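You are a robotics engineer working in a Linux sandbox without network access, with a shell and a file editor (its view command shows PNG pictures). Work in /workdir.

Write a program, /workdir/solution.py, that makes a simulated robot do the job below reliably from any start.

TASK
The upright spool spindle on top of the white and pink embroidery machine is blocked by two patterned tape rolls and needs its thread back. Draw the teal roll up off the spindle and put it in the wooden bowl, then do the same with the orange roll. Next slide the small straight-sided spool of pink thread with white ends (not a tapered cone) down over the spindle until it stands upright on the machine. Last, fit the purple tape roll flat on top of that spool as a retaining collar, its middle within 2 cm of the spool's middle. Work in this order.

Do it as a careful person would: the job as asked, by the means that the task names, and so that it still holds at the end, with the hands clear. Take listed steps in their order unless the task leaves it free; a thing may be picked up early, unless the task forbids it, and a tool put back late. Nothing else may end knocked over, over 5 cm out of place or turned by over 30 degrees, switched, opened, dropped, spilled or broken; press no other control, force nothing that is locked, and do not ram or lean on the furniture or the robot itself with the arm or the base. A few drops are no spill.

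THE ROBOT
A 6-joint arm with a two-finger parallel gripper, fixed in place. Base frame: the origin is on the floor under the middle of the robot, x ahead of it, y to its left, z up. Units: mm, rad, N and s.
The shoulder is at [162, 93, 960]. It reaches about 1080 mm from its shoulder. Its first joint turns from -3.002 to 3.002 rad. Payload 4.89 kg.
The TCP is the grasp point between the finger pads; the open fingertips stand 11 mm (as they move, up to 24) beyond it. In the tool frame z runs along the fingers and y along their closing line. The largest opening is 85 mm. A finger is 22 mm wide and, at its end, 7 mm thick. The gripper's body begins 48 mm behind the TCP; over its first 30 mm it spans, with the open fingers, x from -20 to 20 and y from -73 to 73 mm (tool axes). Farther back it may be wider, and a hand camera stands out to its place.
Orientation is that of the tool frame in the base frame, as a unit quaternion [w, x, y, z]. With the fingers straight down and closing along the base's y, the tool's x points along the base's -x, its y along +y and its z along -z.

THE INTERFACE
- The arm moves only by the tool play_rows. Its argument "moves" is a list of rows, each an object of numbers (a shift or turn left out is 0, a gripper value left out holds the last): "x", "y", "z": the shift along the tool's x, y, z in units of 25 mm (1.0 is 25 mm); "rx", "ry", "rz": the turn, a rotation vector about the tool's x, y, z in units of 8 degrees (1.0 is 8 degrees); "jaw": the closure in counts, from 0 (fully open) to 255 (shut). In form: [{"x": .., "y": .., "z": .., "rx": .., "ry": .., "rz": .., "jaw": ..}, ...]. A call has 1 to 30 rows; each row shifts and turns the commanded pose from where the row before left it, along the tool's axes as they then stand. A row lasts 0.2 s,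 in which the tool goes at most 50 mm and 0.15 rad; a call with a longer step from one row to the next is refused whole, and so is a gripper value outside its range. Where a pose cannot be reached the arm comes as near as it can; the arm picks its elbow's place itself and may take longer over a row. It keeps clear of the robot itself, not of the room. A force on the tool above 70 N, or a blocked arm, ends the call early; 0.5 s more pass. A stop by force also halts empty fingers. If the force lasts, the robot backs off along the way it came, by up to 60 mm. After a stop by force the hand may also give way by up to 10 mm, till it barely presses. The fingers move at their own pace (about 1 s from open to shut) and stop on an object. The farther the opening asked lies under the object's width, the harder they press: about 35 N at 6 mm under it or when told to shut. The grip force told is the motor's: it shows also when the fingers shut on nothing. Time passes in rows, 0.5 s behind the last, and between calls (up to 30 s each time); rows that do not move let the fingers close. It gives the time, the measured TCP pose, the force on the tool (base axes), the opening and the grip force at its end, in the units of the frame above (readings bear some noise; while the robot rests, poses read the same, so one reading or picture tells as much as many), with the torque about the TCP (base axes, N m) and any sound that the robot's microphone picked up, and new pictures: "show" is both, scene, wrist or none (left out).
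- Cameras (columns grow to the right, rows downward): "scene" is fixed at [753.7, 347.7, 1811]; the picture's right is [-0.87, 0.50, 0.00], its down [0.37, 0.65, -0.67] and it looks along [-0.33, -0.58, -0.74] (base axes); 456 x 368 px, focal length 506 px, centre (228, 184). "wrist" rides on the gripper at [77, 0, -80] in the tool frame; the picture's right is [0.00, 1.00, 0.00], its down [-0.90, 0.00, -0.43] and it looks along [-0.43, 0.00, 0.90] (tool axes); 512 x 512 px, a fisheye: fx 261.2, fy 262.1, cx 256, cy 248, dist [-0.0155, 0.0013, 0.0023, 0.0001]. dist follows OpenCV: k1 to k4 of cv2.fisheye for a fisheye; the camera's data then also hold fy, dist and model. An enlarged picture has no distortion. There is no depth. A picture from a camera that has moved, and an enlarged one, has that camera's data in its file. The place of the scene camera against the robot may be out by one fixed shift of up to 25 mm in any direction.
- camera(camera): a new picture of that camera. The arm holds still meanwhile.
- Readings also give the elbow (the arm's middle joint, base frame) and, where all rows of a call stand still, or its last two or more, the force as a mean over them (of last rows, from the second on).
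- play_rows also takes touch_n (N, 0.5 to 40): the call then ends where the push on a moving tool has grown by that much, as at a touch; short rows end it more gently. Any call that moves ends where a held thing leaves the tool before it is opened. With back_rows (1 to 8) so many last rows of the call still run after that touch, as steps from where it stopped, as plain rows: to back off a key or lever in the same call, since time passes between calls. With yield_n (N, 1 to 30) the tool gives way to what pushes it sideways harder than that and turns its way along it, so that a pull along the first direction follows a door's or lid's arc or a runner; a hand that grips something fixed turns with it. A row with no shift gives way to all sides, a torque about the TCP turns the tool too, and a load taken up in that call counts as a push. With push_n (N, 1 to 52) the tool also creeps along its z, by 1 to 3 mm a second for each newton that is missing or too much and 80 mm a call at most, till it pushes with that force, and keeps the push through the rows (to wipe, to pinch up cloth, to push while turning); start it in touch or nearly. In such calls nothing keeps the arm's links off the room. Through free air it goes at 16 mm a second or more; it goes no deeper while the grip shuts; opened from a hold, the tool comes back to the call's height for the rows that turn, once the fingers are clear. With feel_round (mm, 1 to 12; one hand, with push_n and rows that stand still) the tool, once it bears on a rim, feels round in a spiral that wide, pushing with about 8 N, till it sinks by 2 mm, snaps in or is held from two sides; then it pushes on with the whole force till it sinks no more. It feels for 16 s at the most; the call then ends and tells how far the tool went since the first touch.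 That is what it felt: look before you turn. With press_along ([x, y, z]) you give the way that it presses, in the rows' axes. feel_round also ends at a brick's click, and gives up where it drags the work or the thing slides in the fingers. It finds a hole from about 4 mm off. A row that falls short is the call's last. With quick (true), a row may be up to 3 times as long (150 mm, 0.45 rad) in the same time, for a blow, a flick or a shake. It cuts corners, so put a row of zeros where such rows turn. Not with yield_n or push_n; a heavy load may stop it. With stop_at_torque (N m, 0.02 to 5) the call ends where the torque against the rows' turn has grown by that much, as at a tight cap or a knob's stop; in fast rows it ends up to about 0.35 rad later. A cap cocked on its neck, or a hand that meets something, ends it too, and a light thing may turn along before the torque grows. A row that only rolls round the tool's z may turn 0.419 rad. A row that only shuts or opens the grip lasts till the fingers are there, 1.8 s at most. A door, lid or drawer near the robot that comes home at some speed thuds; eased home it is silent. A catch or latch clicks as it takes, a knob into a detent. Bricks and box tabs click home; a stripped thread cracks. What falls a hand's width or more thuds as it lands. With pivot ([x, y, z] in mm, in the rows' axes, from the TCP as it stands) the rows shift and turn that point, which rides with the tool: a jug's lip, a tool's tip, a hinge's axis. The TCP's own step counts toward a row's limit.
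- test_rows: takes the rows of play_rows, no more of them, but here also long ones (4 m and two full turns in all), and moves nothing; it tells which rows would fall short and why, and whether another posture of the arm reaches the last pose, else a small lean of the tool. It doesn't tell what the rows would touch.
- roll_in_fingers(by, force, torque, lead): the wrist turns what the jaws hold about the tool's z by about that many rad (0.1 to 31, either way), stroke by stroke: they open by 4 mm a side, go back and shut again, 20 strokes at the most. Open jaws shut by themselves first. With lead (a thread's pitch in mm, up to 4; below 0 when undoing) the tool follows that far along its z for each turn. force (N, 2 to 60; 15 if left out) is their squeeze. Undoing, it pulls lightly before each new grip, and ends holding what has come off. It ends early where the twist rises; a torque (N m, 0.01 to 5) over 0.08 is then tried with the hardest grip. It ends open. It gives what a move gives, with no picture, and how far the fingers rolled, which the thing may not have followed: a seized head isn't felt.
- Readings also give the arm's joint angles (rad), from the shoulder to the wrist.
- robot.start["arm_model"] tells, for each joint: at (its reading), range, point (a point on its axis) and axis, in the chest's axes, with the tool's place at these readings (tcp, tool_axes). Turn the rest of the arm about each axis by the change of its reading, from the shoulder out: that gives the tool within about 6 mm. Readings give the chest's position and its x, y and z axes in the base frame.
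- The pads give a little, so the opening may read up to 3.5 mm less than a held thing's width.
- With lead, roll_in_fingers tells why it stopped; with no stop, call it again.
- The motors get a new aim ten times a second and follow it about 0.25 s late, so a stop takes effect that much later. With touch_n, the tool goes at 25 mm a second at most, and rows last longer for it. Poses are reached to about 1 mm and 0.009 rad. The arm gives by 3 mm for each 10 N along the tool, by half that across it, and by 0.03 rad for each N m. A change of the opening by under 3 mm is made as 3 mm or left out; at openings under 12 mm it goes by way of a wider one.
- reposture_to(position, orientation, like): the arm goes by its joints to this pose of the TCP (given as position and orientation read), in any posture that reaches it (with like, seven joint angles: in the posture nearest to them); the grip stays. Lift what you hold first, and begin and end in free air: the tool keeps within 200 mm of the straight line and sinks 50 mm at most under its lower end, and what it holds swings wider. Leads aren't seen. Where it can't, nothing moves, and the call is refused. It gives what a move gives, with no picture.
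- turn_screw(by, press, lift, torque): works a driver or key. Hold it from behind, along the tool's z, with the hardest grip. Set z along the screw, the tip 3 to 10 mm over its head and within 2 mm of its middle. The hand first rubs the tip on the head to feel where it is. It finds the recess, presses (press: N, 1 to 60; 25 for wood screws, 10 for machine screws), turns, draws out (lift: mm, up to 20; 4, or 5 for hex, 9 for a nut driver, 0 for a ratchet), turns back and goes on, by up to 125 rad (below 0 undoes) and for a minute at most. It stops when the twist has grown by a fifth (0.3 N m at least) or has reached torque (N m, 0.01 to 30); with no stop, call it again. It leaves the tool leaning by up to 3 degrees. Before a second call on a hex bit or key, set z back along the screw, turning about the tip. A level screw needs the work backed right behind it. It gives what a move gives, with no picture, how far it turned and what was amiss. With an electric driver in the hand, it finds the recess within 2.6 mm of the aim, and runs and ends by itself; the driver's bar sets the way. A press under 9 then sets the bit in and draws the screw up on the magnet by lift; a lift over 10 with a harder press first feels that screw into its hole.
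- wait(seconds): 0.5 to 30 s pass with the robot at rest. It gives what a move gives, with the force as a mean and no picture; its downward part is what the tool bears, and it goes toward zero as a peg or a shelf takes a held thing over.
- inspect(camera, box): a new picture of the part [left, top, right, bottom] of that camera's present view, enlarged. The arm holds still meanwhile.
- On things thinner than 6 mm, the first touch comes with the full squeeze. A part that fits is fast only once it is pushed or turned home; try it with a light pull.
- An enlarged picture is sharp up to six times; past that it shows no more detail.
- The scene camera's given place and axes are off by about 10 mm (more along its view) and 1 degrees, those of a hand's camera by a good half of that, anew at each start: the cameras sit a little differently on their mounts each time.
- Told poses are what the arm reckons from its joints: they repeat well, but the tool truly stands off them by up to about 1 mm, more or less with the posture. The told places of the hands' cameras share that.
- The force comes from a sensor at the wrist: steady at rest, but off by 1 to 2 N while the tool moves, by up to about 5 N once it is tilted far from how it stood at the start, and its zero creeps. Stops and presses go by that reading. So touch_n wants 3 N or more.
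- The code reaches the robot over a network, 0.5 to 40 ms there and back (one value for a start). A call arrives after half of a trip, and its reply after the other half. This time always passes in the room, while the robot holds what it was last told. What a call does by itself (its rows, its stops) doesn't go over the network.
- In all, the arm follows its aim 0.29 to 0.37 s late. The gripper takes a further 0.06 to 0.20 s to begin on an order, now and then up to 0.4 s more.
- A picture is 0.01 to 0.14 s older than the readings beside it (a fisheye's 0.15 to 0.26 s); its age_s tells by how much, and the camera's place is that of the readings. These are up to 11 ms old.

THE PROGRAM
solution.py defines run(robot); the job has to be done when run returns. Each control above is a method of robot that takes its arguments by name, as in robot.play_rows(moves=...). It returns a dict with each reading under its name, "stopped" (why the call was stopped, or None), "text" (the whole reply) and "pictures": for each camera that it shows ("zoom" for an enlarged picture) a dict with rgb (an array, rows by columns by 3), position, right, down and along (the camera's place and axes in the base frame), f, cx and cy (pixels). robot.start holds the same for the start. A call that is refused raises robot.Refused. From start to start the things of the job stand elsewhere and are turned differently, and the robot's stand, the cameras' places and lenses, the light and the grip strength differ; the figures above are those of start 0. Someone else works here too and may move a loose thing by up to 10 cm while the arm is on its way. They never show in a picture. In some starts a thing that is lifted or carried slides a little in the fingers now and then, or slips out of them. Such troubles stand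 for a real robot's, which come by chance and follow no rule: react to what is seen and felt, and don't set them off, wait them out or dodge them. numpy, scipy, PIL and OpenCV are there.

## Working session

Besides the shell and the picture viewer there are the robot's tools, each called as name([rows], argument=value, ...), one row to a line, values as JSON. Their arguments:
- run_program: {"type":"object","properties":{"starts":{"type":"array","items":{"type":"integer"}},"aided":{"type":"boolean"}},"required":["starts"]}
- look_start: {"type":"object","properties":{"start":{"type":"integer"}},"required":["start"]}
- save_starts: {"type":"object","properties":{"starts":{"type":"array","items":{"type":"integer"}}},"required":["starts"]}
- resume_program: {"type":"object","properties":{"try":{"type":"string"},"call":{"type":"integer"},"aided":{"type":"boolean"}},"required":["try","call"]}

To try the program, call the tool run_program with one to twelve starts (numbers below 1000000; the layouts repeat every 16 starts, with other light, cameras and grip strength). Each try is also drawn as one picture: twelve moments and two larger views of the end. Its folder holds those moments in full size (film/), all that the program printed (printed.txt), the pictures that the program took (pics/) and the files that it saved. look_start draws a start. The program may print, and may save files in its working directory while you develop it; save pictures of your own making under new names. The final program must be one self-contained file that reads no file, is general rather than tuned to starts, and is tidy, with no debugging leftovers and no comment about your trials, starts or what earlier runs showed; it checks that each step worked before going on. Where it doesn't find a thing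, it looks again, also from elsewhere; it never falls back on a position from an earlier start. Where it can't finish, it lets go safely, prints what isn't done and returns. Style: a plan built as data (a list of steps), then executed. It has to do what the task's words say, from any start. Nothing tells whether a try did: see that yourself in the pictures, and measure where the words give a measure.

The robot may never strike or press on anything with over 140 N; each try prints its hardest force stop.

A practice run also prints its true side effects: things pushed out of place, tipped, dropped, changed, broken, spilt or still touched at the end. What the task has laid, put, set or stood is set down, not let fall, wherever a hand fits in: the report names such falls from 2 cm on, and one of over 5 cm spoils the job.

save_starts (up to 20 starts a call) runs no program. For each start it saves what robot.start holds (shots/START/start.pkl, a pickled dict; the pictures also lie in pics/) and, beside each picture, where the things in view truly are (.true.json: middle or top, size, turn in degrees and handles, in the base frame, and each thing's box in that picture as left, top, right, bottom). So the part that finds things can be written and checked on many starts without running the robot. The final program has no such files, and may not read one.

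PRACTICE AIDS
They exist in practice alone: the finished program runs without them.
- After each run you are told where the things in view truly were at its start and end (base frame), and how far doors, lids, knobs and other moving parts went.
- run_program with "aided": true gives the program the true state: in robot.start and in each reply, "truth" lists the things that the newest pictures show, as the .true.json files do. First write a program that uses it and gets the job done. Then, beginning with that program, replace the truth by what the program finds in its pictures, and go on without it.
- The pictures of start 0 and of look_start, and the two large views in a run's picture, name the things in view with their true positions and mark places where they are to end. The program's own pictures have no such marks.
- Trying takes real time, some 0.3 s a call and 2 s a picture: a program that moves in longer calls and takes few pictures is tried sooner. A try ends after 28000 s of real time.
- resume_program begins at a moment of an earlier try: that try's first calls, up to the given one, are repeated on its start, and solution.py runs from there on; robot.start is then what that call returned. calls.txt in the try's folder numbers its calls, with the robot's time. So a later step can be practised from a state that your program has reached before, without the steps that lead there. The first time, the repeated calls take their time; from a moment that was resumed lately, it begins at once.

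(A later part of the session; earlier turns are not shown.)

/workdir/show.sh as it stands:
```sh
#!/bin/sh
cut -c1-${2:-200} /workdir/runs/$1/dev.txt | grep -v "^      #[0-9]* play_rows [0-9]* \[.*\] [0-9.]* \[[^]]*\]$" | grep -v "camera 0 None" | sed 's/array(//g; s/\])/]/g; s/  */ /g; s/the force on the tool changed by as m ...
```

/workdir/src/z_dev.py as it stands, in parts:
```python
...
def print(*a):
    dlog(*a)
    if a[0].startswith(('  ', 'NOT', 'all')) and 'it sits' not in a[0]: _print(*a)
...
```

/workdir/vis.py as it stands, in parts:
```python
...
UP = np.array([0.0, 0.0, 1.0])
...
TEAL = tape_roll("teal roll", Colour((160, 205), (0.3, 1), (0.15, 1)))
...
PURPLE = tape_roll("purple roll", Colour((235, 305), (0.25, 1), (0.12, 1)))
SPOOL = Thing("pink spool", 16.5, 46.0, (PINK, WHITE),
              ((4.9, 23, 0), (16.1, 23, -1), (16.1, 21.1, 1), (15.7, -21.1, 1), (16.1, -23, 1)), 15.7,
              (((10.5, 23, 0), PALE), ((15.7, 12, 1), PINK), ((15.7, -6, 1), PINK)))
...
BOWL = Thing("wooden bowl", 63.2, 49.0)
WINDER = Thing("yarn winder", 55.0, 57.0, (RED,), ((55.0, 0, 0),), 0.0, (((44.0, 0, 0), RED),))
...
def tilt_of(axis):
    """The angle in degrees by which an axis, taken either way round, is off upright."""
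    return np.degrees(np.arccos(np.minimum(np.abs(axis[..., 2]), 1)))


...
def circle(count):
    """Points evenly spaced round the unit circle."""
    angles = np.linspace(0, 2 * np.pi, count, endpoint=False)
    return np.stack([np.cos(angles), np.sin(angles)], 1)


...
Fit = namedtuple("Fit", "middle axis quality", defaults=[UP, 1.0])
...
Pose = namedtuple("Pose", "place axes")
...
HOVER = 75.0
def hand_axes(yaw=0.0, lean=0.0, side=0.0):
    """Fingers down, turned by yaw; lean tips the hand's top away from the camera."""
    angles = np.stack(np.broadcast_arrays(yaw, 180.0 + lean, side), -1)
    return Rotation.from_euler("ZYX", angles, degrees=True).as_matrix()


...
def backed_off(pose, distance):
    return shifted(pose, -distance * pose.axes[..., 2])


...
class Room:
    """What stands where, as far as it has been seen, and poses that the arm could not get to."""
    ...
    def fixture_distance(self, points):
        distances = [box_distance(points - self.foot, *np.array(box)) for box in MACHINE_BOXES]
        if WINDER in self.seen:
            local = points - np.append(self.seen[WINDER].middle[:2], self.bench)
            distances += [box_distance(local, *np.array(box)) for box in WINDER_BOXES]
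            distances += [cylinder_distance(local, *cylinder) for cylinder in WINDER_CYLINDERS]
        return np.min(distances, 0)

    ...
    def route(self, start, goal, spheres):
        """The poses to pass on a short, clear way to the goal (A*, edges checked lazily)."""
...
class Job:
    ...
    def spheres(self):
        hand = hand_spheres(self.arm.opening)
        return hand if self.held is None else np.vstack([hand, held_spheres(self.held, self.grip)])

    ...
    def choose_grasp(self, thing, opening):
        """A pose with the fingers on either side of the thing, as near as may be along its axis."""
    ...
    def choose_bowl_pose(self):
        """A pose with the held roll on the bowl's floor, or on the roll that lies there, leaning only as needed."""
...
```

run_program(starts=[32,33,34,35,36,37,38,39,40,41,42,43], aided=true)

```text
start 32: the program ran to its end; ended at 289 s after 180 calls; force stops 0; side effects: none; picture: runs/014_start32/film.png
truly, at the start (base frame, mm): washi tape middle [630.0, -10.0, 1177.0], turned 90.0 degrees; bead bowl middle [619.0, -410.0, 906.0], turned -71.0 degrees; washi tape middle [630.0, -10.0, 1162.0], turned 90.0 degrees; embroidery thread spool middle [398.0, -276.0, 903.0], turned 3.0 degrees; embroidery machine spool pin top [630.0, -8.0, 1155.0], turned -90.0 degrees; washi tape middle [436.0, -351.0, 887.0], turned 118.0 degrees
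truly, at the end (base frame, mm): washi tape middle [620.0, -411.0, 892.0], turned 16.0 degrees; bead bowl middle [619.0, -410.0, 906.0], turned -71.0 degrees; washi tape middle [619.0, -413.0, 907.0], turned 16.0 degrees; embroidery thread spool middle [630.0, -8.0, 1178.0], turned 3.0 degrees; embroidery machine spool pin top [630.0, -8.0, 1155.0], turned -90.0 degrees; washi tape middle [630.0, -8.0, 1208.0], turned 120.0 degrees; embroidery machine handwheel middle [620.0, -140.0, 1090.0], turned to 0.0 degrees (shut 0.0, open 360.0); embroidery machine sew button middle [556.0, -78.0, 990.0], slid to -0.0 (shut 0.0, open 4.0); embroidery machine power switch middle [365.0, -93.0, 903.0], turned to -25.0 degrees (shut -25.0, open 25.0); embroidery machine foot lever middle [575.0, 170.0, 1057.0], turned to 0.0 degrees (shut 0.0, open 50.0); embroidery machine hoop carriage middle [465.0, 122.0, 938.0], slid to 0.0 (shut -2.0, open 170.0); thread spool middle [844.0, -102.0, 1453.0], turned -85.0 degrees
truly, parts that move: embroidery machine handwheel turns from 0 (shut) to 360 (open) degrees: 0 at the start, 0 to 0 on the way, 0 at the end; embroidery machine foot lever turns from 0 (shut) to 50 (open) degrees: 0 at the start, 0 to 0 on the way, 0 at the end; embroidery machine sew button slides from 0 (shut) to 4 (open) mm: -0 at the start, -0 to -0 on the way, -0 at the end; embroidery machine hoop carriage slides from -2 (shut) to 170 (open) mm: 0 at the start, 0 to 0 on the way, 0 at the end; yarn winder swift turns from 0 (shut) to 360 (open) degrees: -0 at the start, -0 to -0 on the way, -0 at the end; yarn winder spindle turns from 0 (shut) to 360 (open) degrees: 0 at the start, 0 to 0 on the way, 0 at the end; embroidery machine power switch turns from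 -25 (shut) to 25 (open) degrees: -25 at the start, -25 to -25 on the way, -25 at the end; embroidery machine presser foot slides from 0 (shut) to 18 (open) mm: -0 at the start, -0 to -0 on the way, -0 at the end
all done

start 33: the program ran to its end; ended at 269 s after 171 calls; force stops 0; side effects: none; picture: runs/014_start33/film.png
truly, at the start (base frame, mm): washi tape middle [730.0, -10.0, 1177.0], turned 90.0 degrees; bead bowl middle [726.0, -325.0, 906.0], turned 169.0 degrees; washi tape middle [730.0, -10.0, 1162.0], turned 90.0 degrees; embroidery thread spool middle [463.0, -270.0, 903.0], turned 51.0 degrees; embroidery machine spool pin top [730.0, -8.0, 1155.0], turned -90.0 degrees; washi tape middle [510.0, -396.0, 887.0], turned -149.0 degrees
truly, at the end (base frame, mm): washi tape middle [726.0, -327.0, 892.0], turned 89.0 degrees; bead bowl middle [726.0, -326.0, 906.0], turned 169.0 degrees; washi tape middle [725.0, -328.0, 907.0], turned 90.0 degrees; embroidery thread spool middle [730.0, -8.0, 1178.0], turned 52.0 degrees; washi tape middle [729.0, -8.0, 1208.0], turned -120.0 degrees; embroidery machine handwheel middle [720.0, -140.0, 1090.0], turned to 0.0 degrees (shut 0.0, open 360.0); embroidery machine sew button middle [656.0, -78.0, 990.0], slid to -0.0 (shut 0.0, open 4.0); embroidery machine power switch middle [465.0, -93.0, 903.0], turned to -25.0 degrees (shut -25.0, open 25.0); embroidery machine foot lever middle [675.0, 170.0, 1057.0], turned to 0.0 degrees (shut 0.0, open 50.0); embroidery machine hoop carriage middle [565.0, 122.0, 938.0], slid to 0.0 (shut -2.0, open 170.0)
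truly, parts that move: embroidery machine handwheel turns from 0 (shut) to 360 (open) degrees: 0 at the start, 0 to 0 on the way, 0 at the end; embroidery machine foot lever turns from 0 (shut) to 50 (open) degrees: 0 at the start, 0 to 0 on the way, 0 at the end; embroidery machine sew button slides from 0 (shut) to 4 (open) mm: -0 at the start, -0 to -0 on the way, -0 at the end; embroidery machine hoop carriage slides from -2 (shut) to 170 (open) mm: 0 at the start, 0 to 0 on the way, 0 at the end; embroidery machine power switch turns from -25 (shut) to 25 (open) degrees: -25 at the start, -25 to -25 on the way, -25 at the end; yarn winder swift turns from 0 (shut) to 360 (open) degrees: -0 at the start, -0 to -0 on the way, -0 at the end; yarn winder spindle turns from 0 (shut) to 360 (open) degrees: 0 at the start, 0 to 0 on the way, 0 at the end; embroidery machine presser foot slides from 0 (shut) to 18 (open) mm: -0 at the start, -0 to -0 on the way, -0 at the end
all done

start 34: the program ran to its end; ended at 267 s after 174 calls; force stops 0; side effects: none; picture: runs/014_start34/film.png
truly, at the start (base frame, mm): washi tape middle [630.0, 40.0, 1177.0], turned 90.0 degrees; bead bowl middle [511.0, -157.0, 906.0], turned 138.0 degrees; washi tape middle [630.0, 40.0, 1162.0], turned 90.0 degrees; embroidery thread spool middle [379.0, -159.0, 903.0], turned 84.0 degrees; embroidery machine spool pin top [630.0, 42.0, 1155.0], turned -90.0 degrees; washi tape middle [456.0, -301.0, 887.0], turned -132.0 degrees
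truly, at the end (base frame, mm): washi tape middle [514.0, -158.0, 892.0], turned 105.0 degrees; bead bowl middle [511.0, -157.0, 906.0], turned 138.0 degrees; washi tape middle [512.0, -160.0, 907.0], turned 105.0 degrees; embroidery thread spool middle [630.0, 42.0, 1178.0], turned 83.0 degrees; embroidery machine spool pin top [630.0, 42.0, 1155.0], turned -90.0 degrees; washi tape middle [629.0, 42.0, 1208.0], turned -119.0 degrees; embroidery machine handwheel middle [620.0, -90.0, 1090.0], turned to 0.0 degrees (shut 0.0, open 360.0); embroidery machine sew button middle [556.0, -28.0, 990.0], slid to -0.0 (shut 0.0, open 4.0); embroidery machine power switch middle [365.0, -43.0, 903.0], turned to -25.0 degrees (shut -25.0, open 25.0); embroidery machine foot lever middle [575.0, 220.0, 1057.0], turned to 0.0 degrees (shut 0.0, open 50.0); embroidery machine hoop carriage middle [465.0, 172.0, 938.0], slid to 0.0 (shut -2.0, open 170.0)
truly, parts that move: embroidery machine handwheel turns from 0 (shut) to 360 (open) degrees: 0 at the start, 0 to 0 on the way, 0 at the end; embroidery machine foot lever turns from 0 (shut) to 50 (open) degrees: 0 at the start, 0 to 0 on the way, 0 at the end; embroidery machine sew button slides from 0 (shut) to 4 (open) mm: -0 at the start, -0 to -0 on the way, -0 at the end; embroidery machine hoop carriage slides from -2 (shut) to 170 (open) mm: 0 at the start, 0 to 0 on the way, 0 at the end; embroidery machine power switch turns from -25 (shut) to 25 (open) degrees: -25 at the start, -25 to -25 on the way, -25 at the end; yarn winder swift turns from 0 (shut) to 360 (open) degrees: -0 at the start, -0 to -0 on the way, -0 at the end; yarn winder spindle turns from 0 (shut) to 360 (open) degrees: 0 at the start, 0 to 0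 on the way, 0 at the end; embroidery machine needle bar slides from -1 (shut) to 21 (open) mm: -0 at the start, -0 to -0 on the way, -0 at the end
all done

start 35: the program ran to its end; ended at 285 s after 181 calls; force stops 0; side effects: none; picture: runs/014_start35/film.png
truly, at the start (base frame, mm): washi tape middle [630.0, 90.0, 1177.0], turned 90.0 degrees; bead bowl middle [755.0, -317.0, 906.0], turned -94.0 degrees; washi tape middle [630.0, 90.0, 1162.0], turned 90.0 degrees; embroidery thread spool middle [387.0, -192.0, 903.0], turned 73.0 degrees; embroidery machine spool pin top [630.0, 92.0, 1155.0], turned -90.0 degrees; washi tape middle [389.0, -291.0, 887.0], turned -22.0 degrees
truly, at the end (base frame, mm): washi tape middle [757.0, -326.0, 892.0], turned 30.0 degrees; bead bowl middle [755.0, -318.0, 906.0], turned -94.0 degrees; washi tape middle [754.0, -323.0, 907.0], turned 0.0 degrees; embroidery thread spool middle [630.0, 92.0, 1178.0], turned 77.0 degrees; embroidery machine spool pin top [630.0, 92.0, 1155.0], turned -90.0 degrees; washi tape middle [629.0, 92.0, 1208.0], turned 0.0 degrees; embroidery machine handwheel middle [620.0, -40.0, 1090.0], turned to 0.0 degrees (shut 0.0, open 360.0); embroidery machine sew button middle [556.0, 22.0, 990.0], slid to -0.0 (shut 0.0, open 4.0); embroidery machine power switch middle [365.0, 7.0, 903.0], turned to -25.0 degrees (shut -25.0, open 25.0); embroidery machine foot lever middle [574.0, 270.0, 1057.0], turned to 0.0 degrees (shut 0.0, open 50.0); embroidery machine presser foot middle [611.0, 222.0, 995.0], slid to -0.0 (shut 0.0, open 18.0); embroidery machine hoop carriage middle [465.0, 222.0, 938.0], slid to 0.0 (shut -2.0, open 170.0); thread spool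 middle [844.0, -2.0, 1453.0], turned -85.0 degrees
truly, parts that move: embroidery machine handwheel turns from 0 (shut) to 360 (open) degrees: 0 at the start, 0 to 0 on the way, 0 at the end; embroidery machine sew button slides from 0 (shut) to 4 (open) mm: -0 at the start, -0 to -0 on the way, -0 at the end; embroidery machine foot lever turns from 0 (shut) to 50 (open) degrees: 0 at the start, 0 to 0 on the way, 0 at the end; embroidery machine hoop carriage slides from -2 (shut) to 170 (open) mm: 0 at the start, 0 to 0 on the way, 0 at the end; yarn winder swift turns from 0 (shut) to 360 (open) degrees: -0 at the start, -0 to -0 on the way, -0 at the end; yarn winder spindle turns from 0 (shut) to 360 (open) degrees: 0 at the start, 0 to 0 on the way, 0 at the end; embroidery machine power switch turns from -25 (shut) to 25 (open) degrees: -25 at the start, -25 to -25 on the way, -25 at the end; embroidery machine needle bar slides from -1 (shut) to 21 (open) mm: -0 at the start, -0 to -0 on the way, -0 at the end
all done

start 36: the program ran to its end; ended at 280 s after 174 calls; force stops 0; side effects: none; picture: runs/014_start36/film.png
truly, at the start (base frame, mm): washi tape middle [730.0, 90.0, 1177.0], turned 90.0 degrees; bead bowl middle [648.0, -92.0, 906.0], turned 173.0 degrees; washi tape middle [730.0, 90.0, 1162.0], turned 90.0 degrees; embroidery thread spool middle [509.0, -121.0, 903.0], turned -128.0 degrees; embroidery machine spool pin top [730.0, 92.0, 1155.0], turned -90.0 degrees; washi tape middle [470.0, -310.0, 887.0], turned -126.0 degrees
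truly, at the end (base frame, mm): washi tape middle [652.0, -91.0, 892.0], turned 165.0 degrees; bead bowl middle [648.0, -92.0, 906.0], turned 173.0 degrees; washi tape middle [650.0, -91.0, 907.0], turned 128.0 degrees; embroidery thread spool middle [730.0, 92.0, 1178.0], turned -128.0 degrees; embroidery machine spool pin top [730.0, 92.0, 1155.0], turned -90.0 degrees; washi tape middle [730.0, 93.0, 1208.0], turned -120.0 degrees; embroidery machine handwheel middle [720.0, -40.0, 1090.0], turned to 0.0 degrees (shut 0.0, open 360.0); embroidery machine sew button middle [656.0, 22.0, 990.0], slid to -0.0 (shut 0.0, open 4.0); embroidery machine power switch middle [465.0, 7.0, 903.0], turned to -25.0 degrees (shut -25.0, open 25.0); embroidery machine foot lever middle [674.0, 270.0, 1057.0], turned to 0.0 degrees (shut 0.0, open 50.0); embroidery machine presser foot middle [711.0, 222.0, 995.0], slid to -0.0 (shut 0.0, open 18.0); embroidery machine hoop carriage middle [565.0, 222.0, 938.0], slid to 0.0 (shut -2.0, open 170.0); thread spool middle [944.0, -2.0, 1453.0], turned -85.0 degrees
truly, parts that move: embroidery machine handwheel turns from 0 (shut) to 360 (open) degrees: 0 at the start, 0 to 0 on the way, 0 at the end; embroidery machine foot lever turns from 0 (shut) to 50 (open) degrees: 0 at the start, 0 to 0 on the way, 0 at the end; embroidery machine sew button slides from 0 (shut) to 4 (open) mm: -0 at the start, -0 to -0 on the way, -0 at the end; embroidery machine hoop carriage slides from -2 (shut) to 170 (open) mm: 0 at the start, 0 to 0 on the way, 0 at the end; yarn winder swift turns from 0 (shut) to 360 (open) degrees: -0 at the start, -0 to -0 on the way, -0 at the end; yarn winder spindle turns from 0 (shut) to 360 (open) degrees: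 0 at the start, 0 to 0 on the way, 0 at the end; embroidery machine power switch turns from -25 (shut) to 25 (open) degrees: -25 at the start, -25 to -25 on the way, -25 at the end; embroidery machine needle bar slides from -1 (shut) to 21 (open) mm: -0 at the start, -0 to -0 on the way, -0 at the end
all done

start 37: the program ran to its end; ended at 264 s after 172 calls; force stops 0; side effects: none; picture: runs/014_start37/film.png
truly, at the start (base frame, mm): washi tape middle [630.0, -10.0, 1177.0], turned 90.0 degrees; bead bowl middle [586.0, -401.0, 906.0], turned 39.0 degrees; washi tape middle [630.0, -10.0, 1162.0], turned 90.0 degrees; embroidery thread spool middle [444.0, -196.0, 903.0], turned -27.0 degrees; embroidery machine spool pin top [630.0, -8.0, 1155.0], turned -90.0 degrees; washi tape middle [404.0, -374.0, 887.0], turned -45.0 degrees; embroidery machine foot lever middle [575.0, 170.0, 1057.0], turned to 0.0 degrees (shut 0.0, open 50.0)
truly, at the end (base frame, mm): washi tape middle [587.0, -402.0, 892.0], turned 45.0 degrees; bead bowl middle [586.0, -401.0, 906.0], turned 39.0 degrees; washi tape middle [587.0, -400.0, 907.0], turned 15.0 degrees; embroidery thread spool middle [630.0, -8.0, 1178.0], turned 22.0 degrees; embroidery machine spool pin top [630.0, -8.0, 1155.0], turned -90.0 degrees; washi tape middle [630.0, -9.0, 1208.0], turned -46.0 degrees; embroidery machine handwheel middle [620.0, -140.0, 1090.0], turned to 0.0 degrees (shut 0.0, open 360.0); embroidery machine sew button middle [556.0, -78.0, 990.0], slid to -0.0 (shut 0.0, open 4.0); embroidery machine power switch middle [365.0, -93.0, 903.0], turned to -25.0 degrees (shut -25.0, open 25.0); embroidery machine foot lever middle [575.0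, 170.0, 1057.0], turned to 0.0 degrees (shut 0.0, open 50.0); embroidery machine hoop carriage middle [465.0, 122.0, 938.0], slid to 0.0 (shut -2.0, open 170.0); thread spool middle [844.0, -102.0, 1453.0], turned -85.0 degrees
truly, parts that move: embroidery machine foot lever turns from 0 (shut) to 50 (open) degrees: 0 at the start, 0 to 0 on the way, 0 at the end; embroidery machine handwheel turns from 0 (shut) to 360 (open) degrees: 0 at the start, 0 to 0 on the way, 0 at the end; embroidery machine sew button slides from 0 (shut) to 4 (open) mm: -0 at the start, -0 to -0 on the way, -0 at the end; embroidery machine hoop carriage slides from -2 (shut) to 170 (open) mm: 0 at the start, 0 to 0 on the way, 0 at the end; yarn winder swift turns from 0 (shut) to 360 (open) degrees: -0 at the start, -0 to -0 on the way, -0 at the end; yarn winder spindle turns from 0 (shut) to 360 (open) degrees: 0 at the start, 0 to 0 on the way, 0 at the end; embroidery machine power switch turns from -25 (shut) to 25 (open) degrees: -25 at the start, -25 to -25 on the way, -25 at the end; embroidery machine presser foot slides from 0 (shut) to 18 (open) mm: -0 at the start, -0 to -0 on the way, -0 at the end
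all done

start 38: the program ran to its end; ended at 268 s after 173 calls; force stops 0; side effects: none; picture: runs/014_start38/film.png
truly, at the start (base frame, mm): washi tape middle [630.0, 90.0, 1177.0], turned 90.0 degrees; bead bowl middle [778.0, -240.0, 906.0], turned 10.0 degrees; washi tape middle [630.0, 90.0, 1162.0], turned 90.0 degrees; embroidery thread spool middle [422.0, -115.0, 903.0], turned 111.0 degrees; embroidery machine spool pin top [630.0, 92.0, 1155.0], turned -90.0 degrees; washi tape middle [412.0, -240.0, 887.0], turned 41.0 degrees; embroidery machine handwheel middle [620.0, -40.0, 1090.0], turned to 0.0 degrees (shut 0.0, open 360.0); embroidery machine sew button middle [556.0, 22.0, 990.0], slid to -0.0 (shut 0.0, open 4.0); embroidery machine foot lever middle [574.0, 270.0, 1057.0], turned to 0.0 degrees (shut 0.0, open 50.0)
truly, at the end (base frame, mm): washi tape middle [780.0, -243.0, 892.0], turned 45.0 degrees; bead bowl middle [778.0, -240.0, 906.0], turned 10.0 degrees; washi tape middle [779.0, -242.0, 907.0], turned 30.0 degrees; embroidery thread spool middle [630.0, 92.0, 1178.0], turned 112.0 degrees; embroidery machine spool pin top [630.0, 92.0, 1155.0], turned -90.0 degrees; washi tape middle [630.0, 92.0, 1208.0], turned 41.0 degrees; embroidery machine handwheel middle [620.0, -40.0, 1090.0], turned to 0.0 degrees (shut 0.0, open 360.0); embroidery machine sew button middle [556.0, 22.0, 990.0], slid to -0.0 (shut 0.0, open 4.0); embroidery machine power switch middle [365.0, 7.0, 903.0], turned to -25.0 degrees (shut -25.0, open 25.0); embroidery machine foot lever middle [574.0, 270.0, 1057.0], turned to 0.0 degrees (shut 0.0, open 50.0); embroidery machine presser foot middle [611.0, 222.0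, 995.0], slid to -0.0 (shut 0.0, open 18.0); embroidery machine hoop carriage middle [465.0, 222.0, 938.0], slid to 0.0 (shut -2.0, open 170.0); thread spool middle [844.0, -2.0, 1453.0], turned -85.0 degrees
truly, parts that move: embroidery machine handwheel turns from 0 (shut) to 360 (open) degrees: 0 at the start, 0 to 0 on the way, 0 at the end; embroidery machine sew button slides from 0 (shut) to 4 (open) mm: -0 at the start, -0 to -0 on the way, -0 at the end; embroidery machine foot lever turns from 0 (shut) to 50 (open) degrees: 0 at the start, 0 to 0 on the way, 0 at the end; embroidery machine hoop carriage slides from -2 (shut) to 170 (open) mm: 0 at the start, 0 to 0 on the way, 0 at the end; yarn winder swift turns from 0 (shut) to 360 (open) degrees: -0 at the start, -0 to -0 on the way, -0 at the end; yarn winder spindle turns from 0 (shut) to 360 (open) degrees: 0 at the start, 0 to 0 on the way, 0 at the end; embroidery machine power switch turns from -25 (shut) to 25 (open) degrees: -25 at the start, -25 to -25 on the way, -25 at the end; embroidery machine needle bar slides from -1 (shut) to 21 (open) mm: -0 at the start, -0 to -0 on the way, -0 at the end
all done

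start 39: the program ran to its end; ended at 264 s after 177 calls; force stops 0; side effects: none; picture: runs/014_start39/film.png
truly, at the start (base frame, mm): washi tape middle [630.0, 40.0, 1177.0], turned 90.0 degrees; bead bowl middle [598.0, -220.0, 906.0], turned 21.0 degrees; washi tape middle [630.0, 40.0, 1162.0], turned 90.0 degrees; embroidery thread spool middle [448.0, -232.0, 903.0], turned -134.0 degrees; embroidery machine spool pin top [630.0, 42.0, 1155.0], turned -90.0 degrees; washi tape middle [456.0, -318.0, 887.0], turned -137.0 degrees; embroidery machine handwheel middle [620.0, -90.0, 1090.0], turned to 0.0 degrees (shut 0.0, open 360.0)
truly, at the end (base frame, mm): washi tape middle [601.0, -221.0, 892.0], turned 80.0 degrees; bead bowl middle [598.0, -220.0, 906.0], turned 21.0 degrees; washi tape middle [598.0, -220.0, 907.0], turned 100.0 degrees; embroidery thread spool middle [629.0, 42.0, 1178.0], turned -124.0 degrees; embroidery machine spool pin top [630.0, 42.0, 1155.0], turned -90.0 degrees; washi tape middle [627.0, 41.0, 1208.0], turned -135.0 degrees; embroidery machine handwheel middle [620.0, -90.0, 1090.0], turned to 0.0 degrees (shut 0.0, open 360.0); embroidery machine sew button middle [556.0, -28.0, 990.0], slid to -0.0 (shut 0.0, open 4.0); embroidery machine power switch middle [365.0, -43.0, 903.0], turned to -25.0 degrees (shut -25.0, open 25.0); embroidery machine foot lever middle [575.0, 220.0, 1057.0], turned to 0.0 degrees (shut 0.0, open 50.0); embroidery machine hoop carriage middle [465.0, 172.0, 938.0], slid to 0.0 (shut -2.0, open 170.0); thread spool middle [844.0, -52.0, 1453.0], turned -85.0 degrees
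truly, parts that move: embroidery machine handwheel turns from 0 (shut) to 360 (open) degrees: 0 at the start, 0 to 0 on the way, 0 at the end; embroidery machine sew button slides from 0 (shut) to 4 (open) mm: -0 at the start, -0 to -0 on the way, -0 at the end; embroidery machine foot lever turns from 0 (shut) to 50 (open) degrees: 0 at the start, 0 to 0 on the way, 0 at the end; embroidery machine hoop carriage slides from -2 (shut) to 170 (open) mm: 0 at the start, 0 to 0 on the way, 0 at the end; yarn winder swift turns from 0 (shut) to 360 (open) degrees: -0 at the start, -0 to -0 on the way, -0 at the end; yarn winder spindle turns from 0 (shut) to 360 (open) degrees: 0 at the start, 0 to 0 on the way, 0 at the end; embroidery machine power switch turns from -25 (shut) to 25 (open) degrees: -25 at the start, -25 to -25 on the way, -25 at the end; embroidery machine needle bar slides from -1 (shut) to 21 (open) mm: -0 at the start, -0 to -0 on the way, -0 at the end
all done

start 40: the program ran to its end; ended at 273 s after 174 calls; force stops 0; side effects: none; picture: runs/014_start40/film.png
truly, at the start (base frame, mm): washi tape middle [730.0, -10.0, 1177.0], turned 90.0 degrees; bead bowl middle [790.0, -407.0, 906.0], turned 167.0 degrees; washi tape middle [730.0, -10.0, 1162.0], turned 90.0 degrees; embroidery thread spool middle [482.0, -240.0, 903.0], turned 144.0 degrees; embroidery machine spool pin top [730.0, -8.0, 1155.0], turned -90.0 degrees; washi tape middle [534.0, -348.0, 887.0], turned 101.0 degrees
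truly, at the end (base frame, mm): washi tape middle [794.0, -416.0, 892.0], turned 30.0 degrees; bead bowl middle [790.0, -407.0, 906.0], turned 167.0 degrees; washi tape middle [792.0, -410.0, 907.0], turned 63.0 degrees; embroidery thread spool middle [730.0, -8.0, 1178.0], turned 158.0 degrees; embroidery machine spool pin top [730.0, -8.0, 1155.0], turned -90.0 degrees; washi tape middle [731.0, -9.0, 1208.0], turned 120.0 degrees; embroidery machine handwheel middle [720.0, -140.0, 1090.0], turned to 0.0 degrees (shut 0.0, open 360.0); embroidery machine sew button middle [656.0, -78.0, 990.0], slid to -0.0 (shut 0.0, open 4.0); embroidery machine power switch middle [465.0, -93.0, 903.0], turned to -25.0 degrees (shut -25.0, open 25.0); embroidery machine foot lever middle [675.0, 170.0, 1057.0], turned to 0.0 degrees (shut 0.0, open 50.0); embroidery machine hoop carriage middle [565.0, 122.0, 938.0], slid to 0.0 (shut -2.0, open 170.0)
truly, parts that move: embroidery machine handwheel turns from 0 (shut) to 360 (open) degrees: 0 at the start, 0 to 0 on the way, 0 at the end; embroidery machine foot lever turns from 0 (shut) to 50 (open) degrees: 0 at the start, 0 to 0 on the way, 0 at the end; embroidery machine sew button slides from 0 (shut) to 4 (open) mm: -0 at the start, -0 to -0 on the way, -0 at the end; embroidery machine hoop carriage slides from -2 (shut) to 170 (open) mm: 0 at the start, 0 to 0 on the way, 0 at the end; yarn winder swift turns from 0 (shut) to 360 (open) degrees: -0 at the start, -0 to -0 on the way, -0 at the end; yarn winder spindle turns from 0 (shut) to 360 (open) degrees: 0 at the start, 0 to 0 on the way, 0 at the end; embroidery machine power switch turns from -25 (shut) to 25 (open) degrees: -25 at the start, -25 to -25 on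 the way, -25 at the end; embroidery machine needle bar slides from -1 (shut) to 21 (open) mm: -0 at the start, -0 to -0 on the way, -0 at the end
all done

start 41: the program ran to its end; ended at 272 s after 177 calls; force stops 0; side effects: none; picture: runs/014_start41/film.png
truly, at the start (base frame, mm): washi tape middle [630.0, -10.0, 1177.0], turned 90.0 degrees; bead bowl middle [666.0, -331.0, 906.0], turned 26.0 degrees; washi tape middle [630.0, -10.0, 1162.0], turned 90.0 degrees; embroidery thread spool middle [389.0, -268.0, 903.0], turned -16.0 degrees; embroidery machine spool pin top [630.0, -8.0, 1155.0], turned -90.0 degrees; washi tape middle [460.0, -357.0, 887.0], turned 50.0 degrees
truly, at the end (base frame, mm): washi tape middle [667.0, -334.0, 892.0], turned 96.0 degrees; bead bowl middle [666.0, -332.0, 906.0], turned 26.0 degrees; washi tape middle [665.0, -334.0, 907.0], turned 60.0 degrees; embroidery thread spool middle [630.0, -7.0, 1178.0], turned -23.0 degrees; embroidery machine spool pin top [630.0, -8.0, 1155.0], turned -90.0 degrees; washi tape middle [630.0, -7.0, 1208.0], turned 60.0 degrees; embroidery machine handwheel middle [620.0, -140.0, 1090.0], turned to 0.0 degrees (shut 0.0, open 360.0); embroidery machine sew button middle [556.0, -78.0, 990.0], slid to -0.0 (shut 0.0, open 4.0); embroidery machine power switch middle [365.0, -93.0, 903.0], turned to -25.0 degrees (shut -25.0, open 25.0); embroidery machine foot lever middle [575.0, 170.0, 1057.0], turned to 0.0 degrees (shut 0.0, open 50.0); embroidery machine hoop carriage middle [465.0, 122.0, 938.0], slid to 0.0 (shut -2.0, open 170.0)
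truly, parts that move: embroidery machine handwheel turns from 0 (shut) to 360 (open) degrees: 0 at the start, 0 to 0 on the way, 0 at the end; embroidery machine foot lever turns from 0 (shut) to 50 (open) degrees: 0 at the start, 0 to 0 on the way, 0 at the end; embroidery machine sew button slides from 0 (shut) to 4 (open) mm: -0 at the start, -0 to -0 on the way, -0 at the end; embroidery machine hoop carriage slides from -2 (shut) to 170 (open) mm: 0 at the start, 0 to 0 on the way, 0 at the end; yarn winder swift turns from 0 (shut) to 360 (open) degrees: -0 at the start, -0 to -0 on the way, -0 at the end; yarn winder spindle turns from 0 (shut) to 360 (open) degrees: 0 at the start, 0 to 0 on the way, 0 at the end; embroidery machine power switch turns from -25 (shut) to 25 (open) degrees: -25 at the start, -25 to -25 on the way, -25 at the end; embroidery machine presser foot slides from 0 (shut) to 18 (open) mm: -0 at the start, -0 to -0 on the way, -0 at the end
all done

start 42: the program ran to its end; ended at 275 s after 173 calls; force stops 0; side effects: none; picture: runs/014_start42/film.png
truly, at the start (base frame, mm): washi tape middle [730.0, 90.0, 1177.0], turned 90.0 degrees; bead bowl middle [650.0, -169.0, 906.0], turned 178.0 degrees; washi tape middle [730.0, 90.0, 1162.0], turned 90.0 degrees; embroidery thread spool middle [456.0, -134.0, 903.0], turned -99.0 degrees; embroidery machine spool pin top [730.0, 92.0, 1155.0], turned -90.0 degrees; washi tape middle [518.0, -324.0, 887.0], turned -176.0 degrees
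truly, at the end (base frame, mm): washi tape middle [648.0, -172.0, 892.0], turned 90.0 degrees; bead bowl middle [650.0, -170.0, 906.0], turned 178.0 degrees; washi tape middle [649.0, -169.0, 907.0], turned 90.0 degrees; embroidery thread spool middle [730.0, 92.0, 1178.0], turned -99.0 degrees; washi tape middle [729.0, 92.0, 1208.0], turned -120.0 degrees; embroidery machine handwheel middle [720.0, -40.0, 1090.0], turned to 0.0 degrees (shut 0.0, open 360.0); embroidery machine sew button middle [656.0, 22.0, 990.0], slid to -0.0 (shut 0.0, open 4.0); embroidery machine power switch middle [465.0, 7.0, 903.0], turned to -25.0 degrees (shut -25.0, open 25.0); embroidery machine foot lever middle [675.0, 270.0, 1057.0], turned to 0.0 degrees (shut 0.0, open 50.0); embroidery machine presser foot middle [711.0, 222.0, 995.0], slid to -0.0 (shut 0.0, open 18.0); embroidery machine hoop carriage middle [565.0, 222.0, 938.0], slid to 0.0 (shut -2.0, open 170.0)
truly, parts that move: embroidery machine handwheel turns from 0 (shut) to 360 (open) degrees: 0 at the start, 0 to 0 on the way, 0 at the end; embroidery machine foot lever turns from 0 (shut) to 50 (open) degrees: 0 at the start, 0 to 0 on the way, 0 at the end; embroidery machine sew button slides from 0 (shut) to 4 (open) mm: -0 at the start, -0 to -0 on the way, -0 at the end; embroidery machine hoop carriage slides from -2 (shut) to 170 (open) mm: 0 at the start, 0 to 0 on the way, 0 at the end; yarn winder swift turns from 0 (shut) to 360 (open) degrees: -0 at the start, -0 to -0 on the way, -0 at the end; yarn winder spindle turns from 0 (shut) to 360 (open) degrees: 0 at the start, 0 to 0 on the way, 0 at the end; embroidery machine power switch turns from -25 (shut) to 25 (open) degrees: -25 at the start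, -25 to -25 on the way, -25 at the end; embroidery machine needle bar slides from -1 (shut) to 21 (open) mm: -0 at the start, -0 to -0 on the way, -0 at the end
all done

start 43: the program ran to its end; ended at 269 s after 175 calls; force stops 0; side effects: none; picture: runs/014_start43/film.png
truly, at the start (base frame, mm): washi tape middle [680.0, -10.0, 1177.0], turned 90.0 degrees; bead bowl middle [657.0, -440.0, 906.0], turned -174.0 degrees; washi tape middle [680.0, -10.0, 1162.0], turned 90.0 degrees; embroidery thread spool middle [452.0, -212.0, 903.0], turned -75.0 degrees; embroidery machine spool pin top [680.0, -8.0, 1155.0], turned -90.0 degrees; washi tape middle [439.0, -422.0, 887.0], turned 113.0 degrees
truly, at the end (base frame, mm): washi tape middle [657.0, -444.0, 892.0], turned 15.0 degrees; bead bowl middle [657.0, -440.0, 906.0], turned -174.0 degrees; washi tape middle [656.0, -446.0, 907.0], turned 0.0 degrees; embroidery thread spool middle [680.0, -8.0, 1178.0], turned -84.0 degrees; embroidery machine spool pin top [680.0, -8.0, 1155.0], turned -90.0 degrees; washi tape middle [680.0, -8.0, 1208.0], turned 121.0 degrees; embroidery machine handwheel middle [670.0, -140.0, 1090.0], turned to 0.0 degrees (shut 0.0, open 360.0); embroidery machine sew button middle [606.0, -78.0, 990.0], slid to -0.0 (shut 0.0, open 4.0); embroidery machine power switch middle [415.0, -93.0, 903.0], turned to -25.0 degrees (shut -25.0, open 25.0); embroidery machine foot lever middle [625.0, 170.0, 1057.0], turned to 0.0 degrees (shut 0.0, open 50.0); embroidery machine hoop carriage middle [515.0, 122.0, 938.0], slid to 0.0 (shut -2.0, open 170.0); thread spool middle [894.0, -102.0, 1453.0], turned -85.0 degrees
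truly, parts that move: embroidery machine handwheel turns from 0 (shut) to 360 (open) degrees: 0 at the start, 0 to 0 on the way, 0 at the end; embroidery machine foot lever turns from 0 (shut) to 50 (open) degrees: 0 at the start, 0 to 0 on the way, 0 at the end; embroidery machine sew button slides from 0 (shut) to 4 (open) mm: -0 at the start, -0 to -0 on the way, -0 at the end; embroidery machine hoop carriage slides from -2 (shut) to 170 (open) mm: 0 at the start, 0 to 0 on the way, 0 at the end; yarn winder swift turns from 0 (shut) to 360 (open) degrees: -0 at the start, -0 to -0 on the way, -0 at the end; yarn winder spindle turns from 0 (shut) to 360 (open) degrees: 0 at the start, 0 to 0 on the way, 0 at the end; embroidery machine power switch turns from -25 (shut) to 25 (open) degrees: -25 at the start, -25 to -25 on the way, -25 at the end; embroidery machine needle bar slides from -1 (shut) to 21 (open) mm: -0 at the start, -0 to -0 on the way, -0 at the end
all done
```

```bash
cd /workdir; cat > stats.py <<'E'
import sys,glob,re,numpy as np
np.set_printoptions(precision=2,suppress=True,linewidth=200)
S={}
def add(k,v,d): S.setdefault(k,[]).append((v,d))
for d in sorted(sum([glob.glob('runs/'+a+'*') for a in sys.argv[1:]],[])):
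    grip=None; notes=[]; L=open(d+'/dev.txt').read().split('\n'); step=''
    for l in L:
        l2=re.sub(r'array\(|\]\)',lambda m:'' if m[0][0]=='a' else ']',l)
        if l and l[0]!=' ' and not l.startswith(('MOUNT','DEV')): step=l[:14]; grip=None
        vec=lambda s:np.array(s.replace(',',' ').split(),float)
        m=re.match(r'\s+(identify|examine) #(\d+) (\w+) \w+ \[([^\]]*)\] (None|\(\[([^\]]*)\], ([\d.]+), ([\d.]+))',l2)
        if m:
            if m[5]=='None': notes.append(f'{m[1]} {m[3]} None#{m[2]}')
            else:
                add(m[1]+' '+m[3],float(m[8]),d)
                sh=np.linalg.norm(vec(m[4])-vec(m[6]))
                if m[1]=='examine' and sh>4: notes.append(f'{m[3]} shift {sh:.0f} #{m[2]}')
                if m[1]=='identify' and not step.startswith('find'): notes.append(f'ident {m[3]} {vec(m[6]).round()} #{m[2]}')
        m=re.match(r'\s+look_at_held #(\d+) \[([^\]]*)\] (-?[\d.]+) ([\d.]+)',l2)
        if m:
            g=np.append(vec(m[2]),float(m[3])); add('held '+step,float(m[4]),d)
            if grip is not None and (np.abs(g-grip)>[1.5,2,1.5,2]).any(): notes.append(f'slide {step[-6:]} {(g-grip).round(1)} #{m[1]}')
            grip=g
        m=re.match(r'\s+(spot_bowl|spot_winder) #\d+ \(.*, ([\d.]+)\)',l2.split(' (0.')[0])
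        if m: add(m[1],float(m[2]),d)
        m=re.match(r'\s+area_in_bowl \w+ \w+ (\d+)',l)
        if m: add('area',int(m[1]),d)
        m=re.match(r'\s+fit_spindle .*, ([\d.]+)\)',l2)
        if m: add('spindle',float(m[1]),d)
        m=re.match(r'\s+calibrate .* ([\d.]+)$',l)
        if m: add('calib',-float(m[1]),d)
        if 'first touch' in l: notes.append('feel')
        if re.match(r'  [a-z]',l) and 'it sits' not in l: notes.append(l.strip())
    print(d[5:],'; '.join(notes)[:330])
for k,v in S.items(): v.sort(); print(k,len(v),[(a,b[-7:]) for a,b in v[:2]],np.median([a for a,_ in v]))
E
python3 stats.py 014
```

```text
014_start32 identify pink None#63; identify pink None#95; slide purple [ 0.1  0.3  3.8 -0.2] #165
014_start33 
014_start34 
014_start35 identify pink None#96
014_start36 slide teal r [ 1.6  0.1 -0.2  0.4] #59; slide purple [ 0.  -0.1  2.2  0.2] #161
014_start37 
014_start38 
014_start39 
014_start40 slide orange [ 0.8 -0.2 -2.   0.3] #90; slide e pink [ 2.1  0.  -1.9 -4.4] #130; slide purple [ 4.9  0.3  1.6 -0.4] #160
014_start41 identify pink None#93; slide e pink [-2.2  0.6  0.   0.6] #131
014_start42 
014_start43 
calib 24 [(-0.24, 'start40'), (-0.22, 'start32')] -0.13
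spot_winder 12 [(0.91, 'start36'), (0.91, 'start42')] 0.96
spot_bowl 86 [(0.2, 'start32'), (0.2, 'start38')] 0.42
identify pink 12 [(0.96, 'start39'), (0.98, 'start33')] 0.99
identify purple 12 [(0.92, 'start43'), (0.94, 'start37')] 0.97
examine teal 24 [(0.92, 'start34'), (0.93, 'start33')] 0.95
held put the teal r 24 [(0.88, 'start36'), (0.9, 'start32')] 0.99
area 24 [(257, 'start35'), (526, 'start40')] 700.5
examine orange 24 [(0.88, 'start34'), (0.88, 'start36')] 0.895
held put the orange 24 [(0.86, 'start32'), (0.93, 'start43')] 0.96
spindle 12 [(0.48, 'start43'), (0.52, 'start36')] 0.59
examine pink 36 [(0.76, 'start37'), (0.77, 'start32')] 0.935
held slide the pink 48 [(0.71, 'start36'), (0.71, 'start42')] 0.83
examine purple 36 [(0.96, 'start40'), (0.97, 'start32')] 0.99
held fit the purple 48 [(0.85, 'start32'), (0.85, 'start32')] 0.89
```

```bash
cd /workdir && cat > t.py <<'E'
import glob,re,numpy as np
rows=[]
for d in sorted(glob.glob('runs/009*')+glob.glob('runs/01[0-4]*')):
    t=open(d+'/dev.txt').read()
    b=np.array(re.search(r"bowl', \[([^\]]*)\]",t)[1].split(','),float)
    for m in re.finditer(r'spot_bowl #(\d+) \(array\(\[([^\]]*)\]\), 0.0, ([\d.]+)',t):
        rows.append((round(float(np.linalg.norm((np.array(m[2].split(','),float)-b)[:2])),1),float(m[3]),d[5:],m[1]))
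rows.sort(reverse=True); print(len(rows),rows[:10]); print(sorted(rows,key=lambda r:r[1])[:10])
E
python3 t.py; ./show.sh 014_start32 150 | grep -B2 -A2 "identify.*None" | head -12
```

```text
200 [(11.2, 0.21, '014_start40', '97'), (5.4, 0.33, '014_start42', '117'), (4.9, 0.2, '013_start11', '158'), (4.3, 0.52, '014_start32', '95'), (4.0, 0.32, '014_start36', '118'), (3.9, 0.48, '014_start32', '72'), (3.5, 0.46, '014_start41', '102'), (3.5, 0.46, '012_start10', '128'), (3.5, 0.44, '014_start41', '93'), (3.5, 0.43, '012_start10', '98')]
[(4.9, 0.2, '013_start11', '158'), (1.8, 0.2, '014_start32', '67'), (1.6, 0.2, '011_start0', '92'), (1.4, 0.2, '011_start6', '152'), (0.9, 0.2, '014_start38', '66'), (11.2, 0.21, '014_start40', '97'), (3.5, 0.21, '011_start6', '132'), (2.8, 0.21, '014_start43', '95'), (3.1, 0.22, '014_start43', '146'), (2.0, 0.23, '013_start11', '138')]
 truth ( tape, [601.0, -393.0, 970.0], 20)
 look_at_held #59 [-1.4 -0.7 17.3] -0.1 0.9 [ 599.7 -394.9 969.9]
 identify #63 pink spool [ 450.4 -363.6 914.2] None
 spot_bowl #63 ([ 617. , -412.8, 928.7], 0.0, 0.39)
 cheapest #63 [ 612.4 -407.2 916.1] [-45. -20. 0.] [26.9 3.4 15.1]
--
 truth ( tape, [600.0, -393.0, 985.0], 20)
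 look_at_held #91 [ 0.6 -0.8 18.1] -0.0 0.86 [ 598.1 -394.7 984.9]
 identify #95 pink spool [ 449.3 -360.9 913.2] None
 spot_bowl #95 ([ 617. , -413.8, 928.7], 0.0, 0.52)
 cheapest #95 [ 613.6 -409.3 932.5] [-45. -20. 0.] [24.6 11.9 31.6]
```

View /workdir/runs/014_start35/film.png

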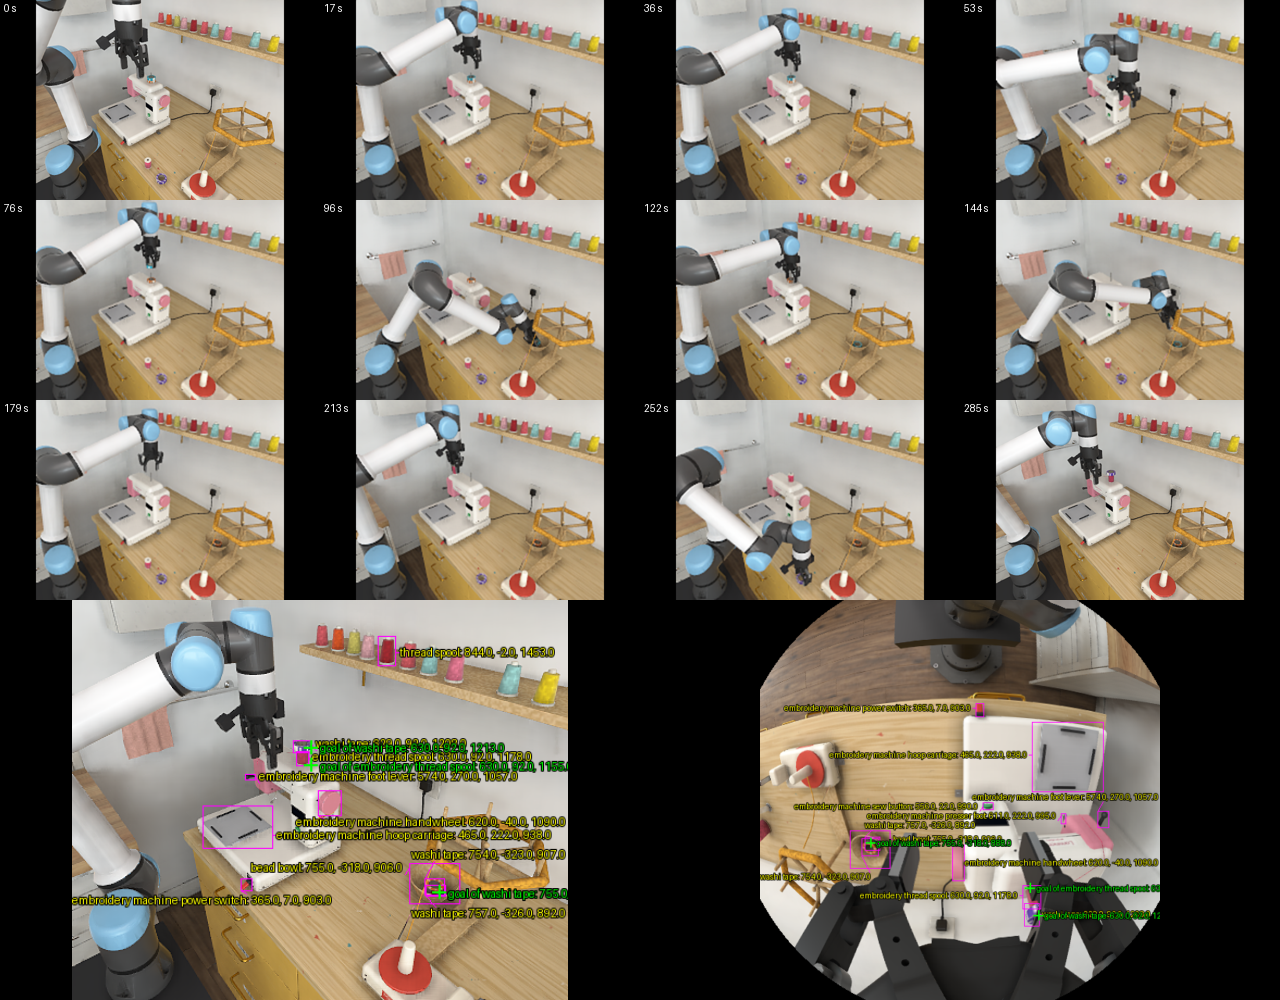

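```bash
cd /workdir && cat > sweep.py <<'E'
from vis import *
import sys
from multiprocessing import Pool
class A: pass
class J(Job):
    def __init__(s,foot):
        s.room=Room(np.array(foot,float)); s.room.seen[WINDER]=Fit(s.room.foot+[-150,-540,57-275]); s.arm=A(); s.held=None
def bowl(a):
    foot,x,y=a; j=J(foot); r=j.room; p=r.foot+[x,y,49-275]
    ring=np.vstack([np.c_[p[:2]+rad*circle(24),np.full(24,r.bench+h)] for rad,h in((40,3),(50,22),(64,49))])
    if r.fixture_distance(ring).min()<0 or r.fixture_distance((p-40*UP)[None])<0: return ' .'
    r.seen[BOWL]=Fit(p); j.held=TEAL; j.grip=Fit(np.array([0,0,17.]),np.array([0,0,-1.])); j.arm.opening=48
    try: g=j.choose_bowl_pose()
    except Trouble: return ' X'
    try: r.route(Pose(r.foot+[0,0,115],hand_axes()),backed_off(g,HOVER),j.spheres())
    except Trouble: return ' R'
    return '%2d'%round(tilt_of(g.axes[:,2]))
def part(a):
    foot,x,y,th=a; j=J(foot); r=j.room; p=r.foot+[x,y,th.height/2-275]
    if r.fixture_distance(p[None])<th.radius: return ' .'
    r.seen[th]=Fit(p); j.arm.opening=2*th.radius+15
    try: g=j.choose_grasp(th,j.arm.opening)
    except Trouble: return ' X'
    try: r.route(Pose(r.foot+[0,0,85],hand_axes()),backed_off(g,HOVER),j.spheres())
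    except Trouble: return ' R'
    return '%2d'%round(tilt_of(g.axes[:,2]))
if __name__=='__main__':
    kind=sys.argv[1]
    with Pool(2) as P:
      for foot in eval(sys.argv[2]):
        foot=(*foot,1155); print(kind,foot)
        xs=range(-220,301,30) if kind=='bowl' else range(-275,60,25); ys=range(-170,-600,-30) if kind=='bowl' else range(-140,-480,-30)
        print('     ',' '.join('%3d'%(x//10) for x in xs))
        for y in ys:
            res=P.map(bowl,[(foot,x,y) for x in xs]) if kind=='bowl' else P.map(part,[(foot,x,y,SPOOL if kind=='spool' else PURPLE) for x in xs])
            print('%5d'%y,' '.join(' '+c for c in res))
E
time python3 sweep.py bowl "[(630,-8),(730,-8),(630,92)]"
```

```text
bowl (630, -8, 1155)
      -22 -19 -16 -13 -10  -7  -4  -1   2   5   8  11  14  17  20  23  26  29
 -170   .   .   .   .   .   .   .   .   .   .   .  20  16  12  12   4   8   .
 -200  12  12  12  12  12  12  12  12  16  24  20  16  16  12  12   4   8   .
 -230  12  12  12  12  12  12  16  16  16  16  16  16  12  12  12   8  12   .
 -260  12  12  12  12  12  12  12  12  12  12  12  12  12  16   8  12  16   .
 -290  12  12  12  12  12  12  12  12  12  12  12  20  12  12  12  20  20  24
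 -320  12  12  12  12  12  12  12  12  12  12  16  16  12  12  16  20  24  36
 -350  12  12  12  12  12  12  12  12  12  16  20  24  20  20  20  28  28   R
 -380  12  12  12  12  12  12  12  12  20  28  32  32  36  28  32  36  36  36
 -410   .   .   .   .   .   .   .  20  28  32  36  36  37  32   R   R   X   X
 -440   .   .   .   .   .   .   .   .  36  36   X   X   X   X   R   X   X   X
 -470   .   .   .   .   .   .   .   .   .   .   .   .   .   .   X   X   X   X
 -500   .   .   .   .   .   .   .   .   .   .   .   .   .   .   X   X   X   X
 -530   .   .   .   .   .   .   .   .   .   .   .   .   .   .   X   X   X   X
 -560   .   .   .   .   .   .   .   .   .   .   .   .   .   .   X   X   X   X
 -590   .   .   .   .   .   .   .   R   R   R   X   .   .   X   X   X   X   X
bowl (730, -8, 1155)
      -22 -19 -16 -13 -10  -7  -4  -1   2   5   8  11  14  17  20  23  26  29
 -170   .   .   .   .   .   .   .   .   .   .   .  20  20  24  24  32  24   .
 -200  12  12  12  12  12  12  12  12  16  16  16  16  16  20  12  28  28   .
 -230  12  12  12  12  12  12  16  16  16  16  12  16  12  12  16  12  16   .
 -260  12  12  12  12  12  12  12  12  12  12  12   8  12  12  16  16  16   .
 -290  12  12  12  12  12  12  12  12  12  12  12  12  12  12  16  20  20  32
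 -320  12  12  12  12  12  12  12  12  12  12  16  16  12  16  16  24  36  36
 -350  12  12  12  12  12  12  12  12  12  16  20  24  20  20  24   R   R   R
 -380  12  12  12  12  12  12  12  12  20  28  32  32  32  28   R   R   R   X
 -410   .   .   .   .   .   .   .  20  28  32  36  36  37  32   R   R   X   X
 -440   .   .   .   .   .   .   .   .  36  36   X   X   X   X   X   X   X   X
 -470   .   .   .   .   .   .   .   .   .   .   .   .   .   .   X   X   X   X
 -500   .   .   .   .   .   .   .   .   .   .   .   .   .   .   X   X   X   X
 -530   .   .   .   .   .   .   .   .   .   .   .   .   .   .   X   X   X   X
 -560   .   .   .   .   .   .   .   .   .   .   .   .   .   .   X   X   X   X
 -590   .   .   .   .   .   .   .   R   R   X   X   .   .   X   X   X   X   X
bowl (630, 92, 1155)
      -22 -19 -16 -13 -10  -7  -4  -1   2   5   8  11  14  17  20  23  26  29
 -170   .   .   .   .   .   .   .   .   .   .   .  20  16  12  12   4   8   .
 -200  12  12  12  12  12  12  12  12  16  20  20  16  16  12  12   4   8   .
 -230  12  12  12  12  12  12  16  16  12  12  16  12  12  12  16  24  12   .
 -260  12  12  12  12  12  12  12  12  12  12  12  12  12  12  16  24  16   .
 -290  12  12  12  12  12  12  12  12  12  12  12  12  12  12  20  24  20  36
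 -320  12  12  12  12  12  12  12  12  12  12  16  16  12  16  24  28  28  28
 -350  12  12  12  12  12  12  12  12  12  16  20  24  24  20  24  36  32   R
 -380  12  12  12  12  12  12  12  12  20  28  28  32  32  28   R   R  36   X
 -410   .   .   .   .   .   .   .  20  28  32  36  36  36   R   R   R   X   X
 -440   .   .   .   .   .   .   .   .  36  36   X   X   X   X   X   X   X   X
 -470   .   .   .   .   .   .   .   .   .   .   .   .   .   .   X   X   X   X
 -500   .   .   .   .   .   .   .   .   .   .   .   .   .   .   X   X   X   X
 -530   .   .   .   .   .   .   .   .   .   .   .   .   .   .   X   X   X   X
 -560   .   .   .   .   .   .   .   .   .   .   .   .   .   .   X   X   X   X
 -590   .   .   .   .   .   .   .   R   R   R   X   .   .   X   X   X   X   X
real	5m48.040s
user	9m59.286s
sys	0m16.888s
```

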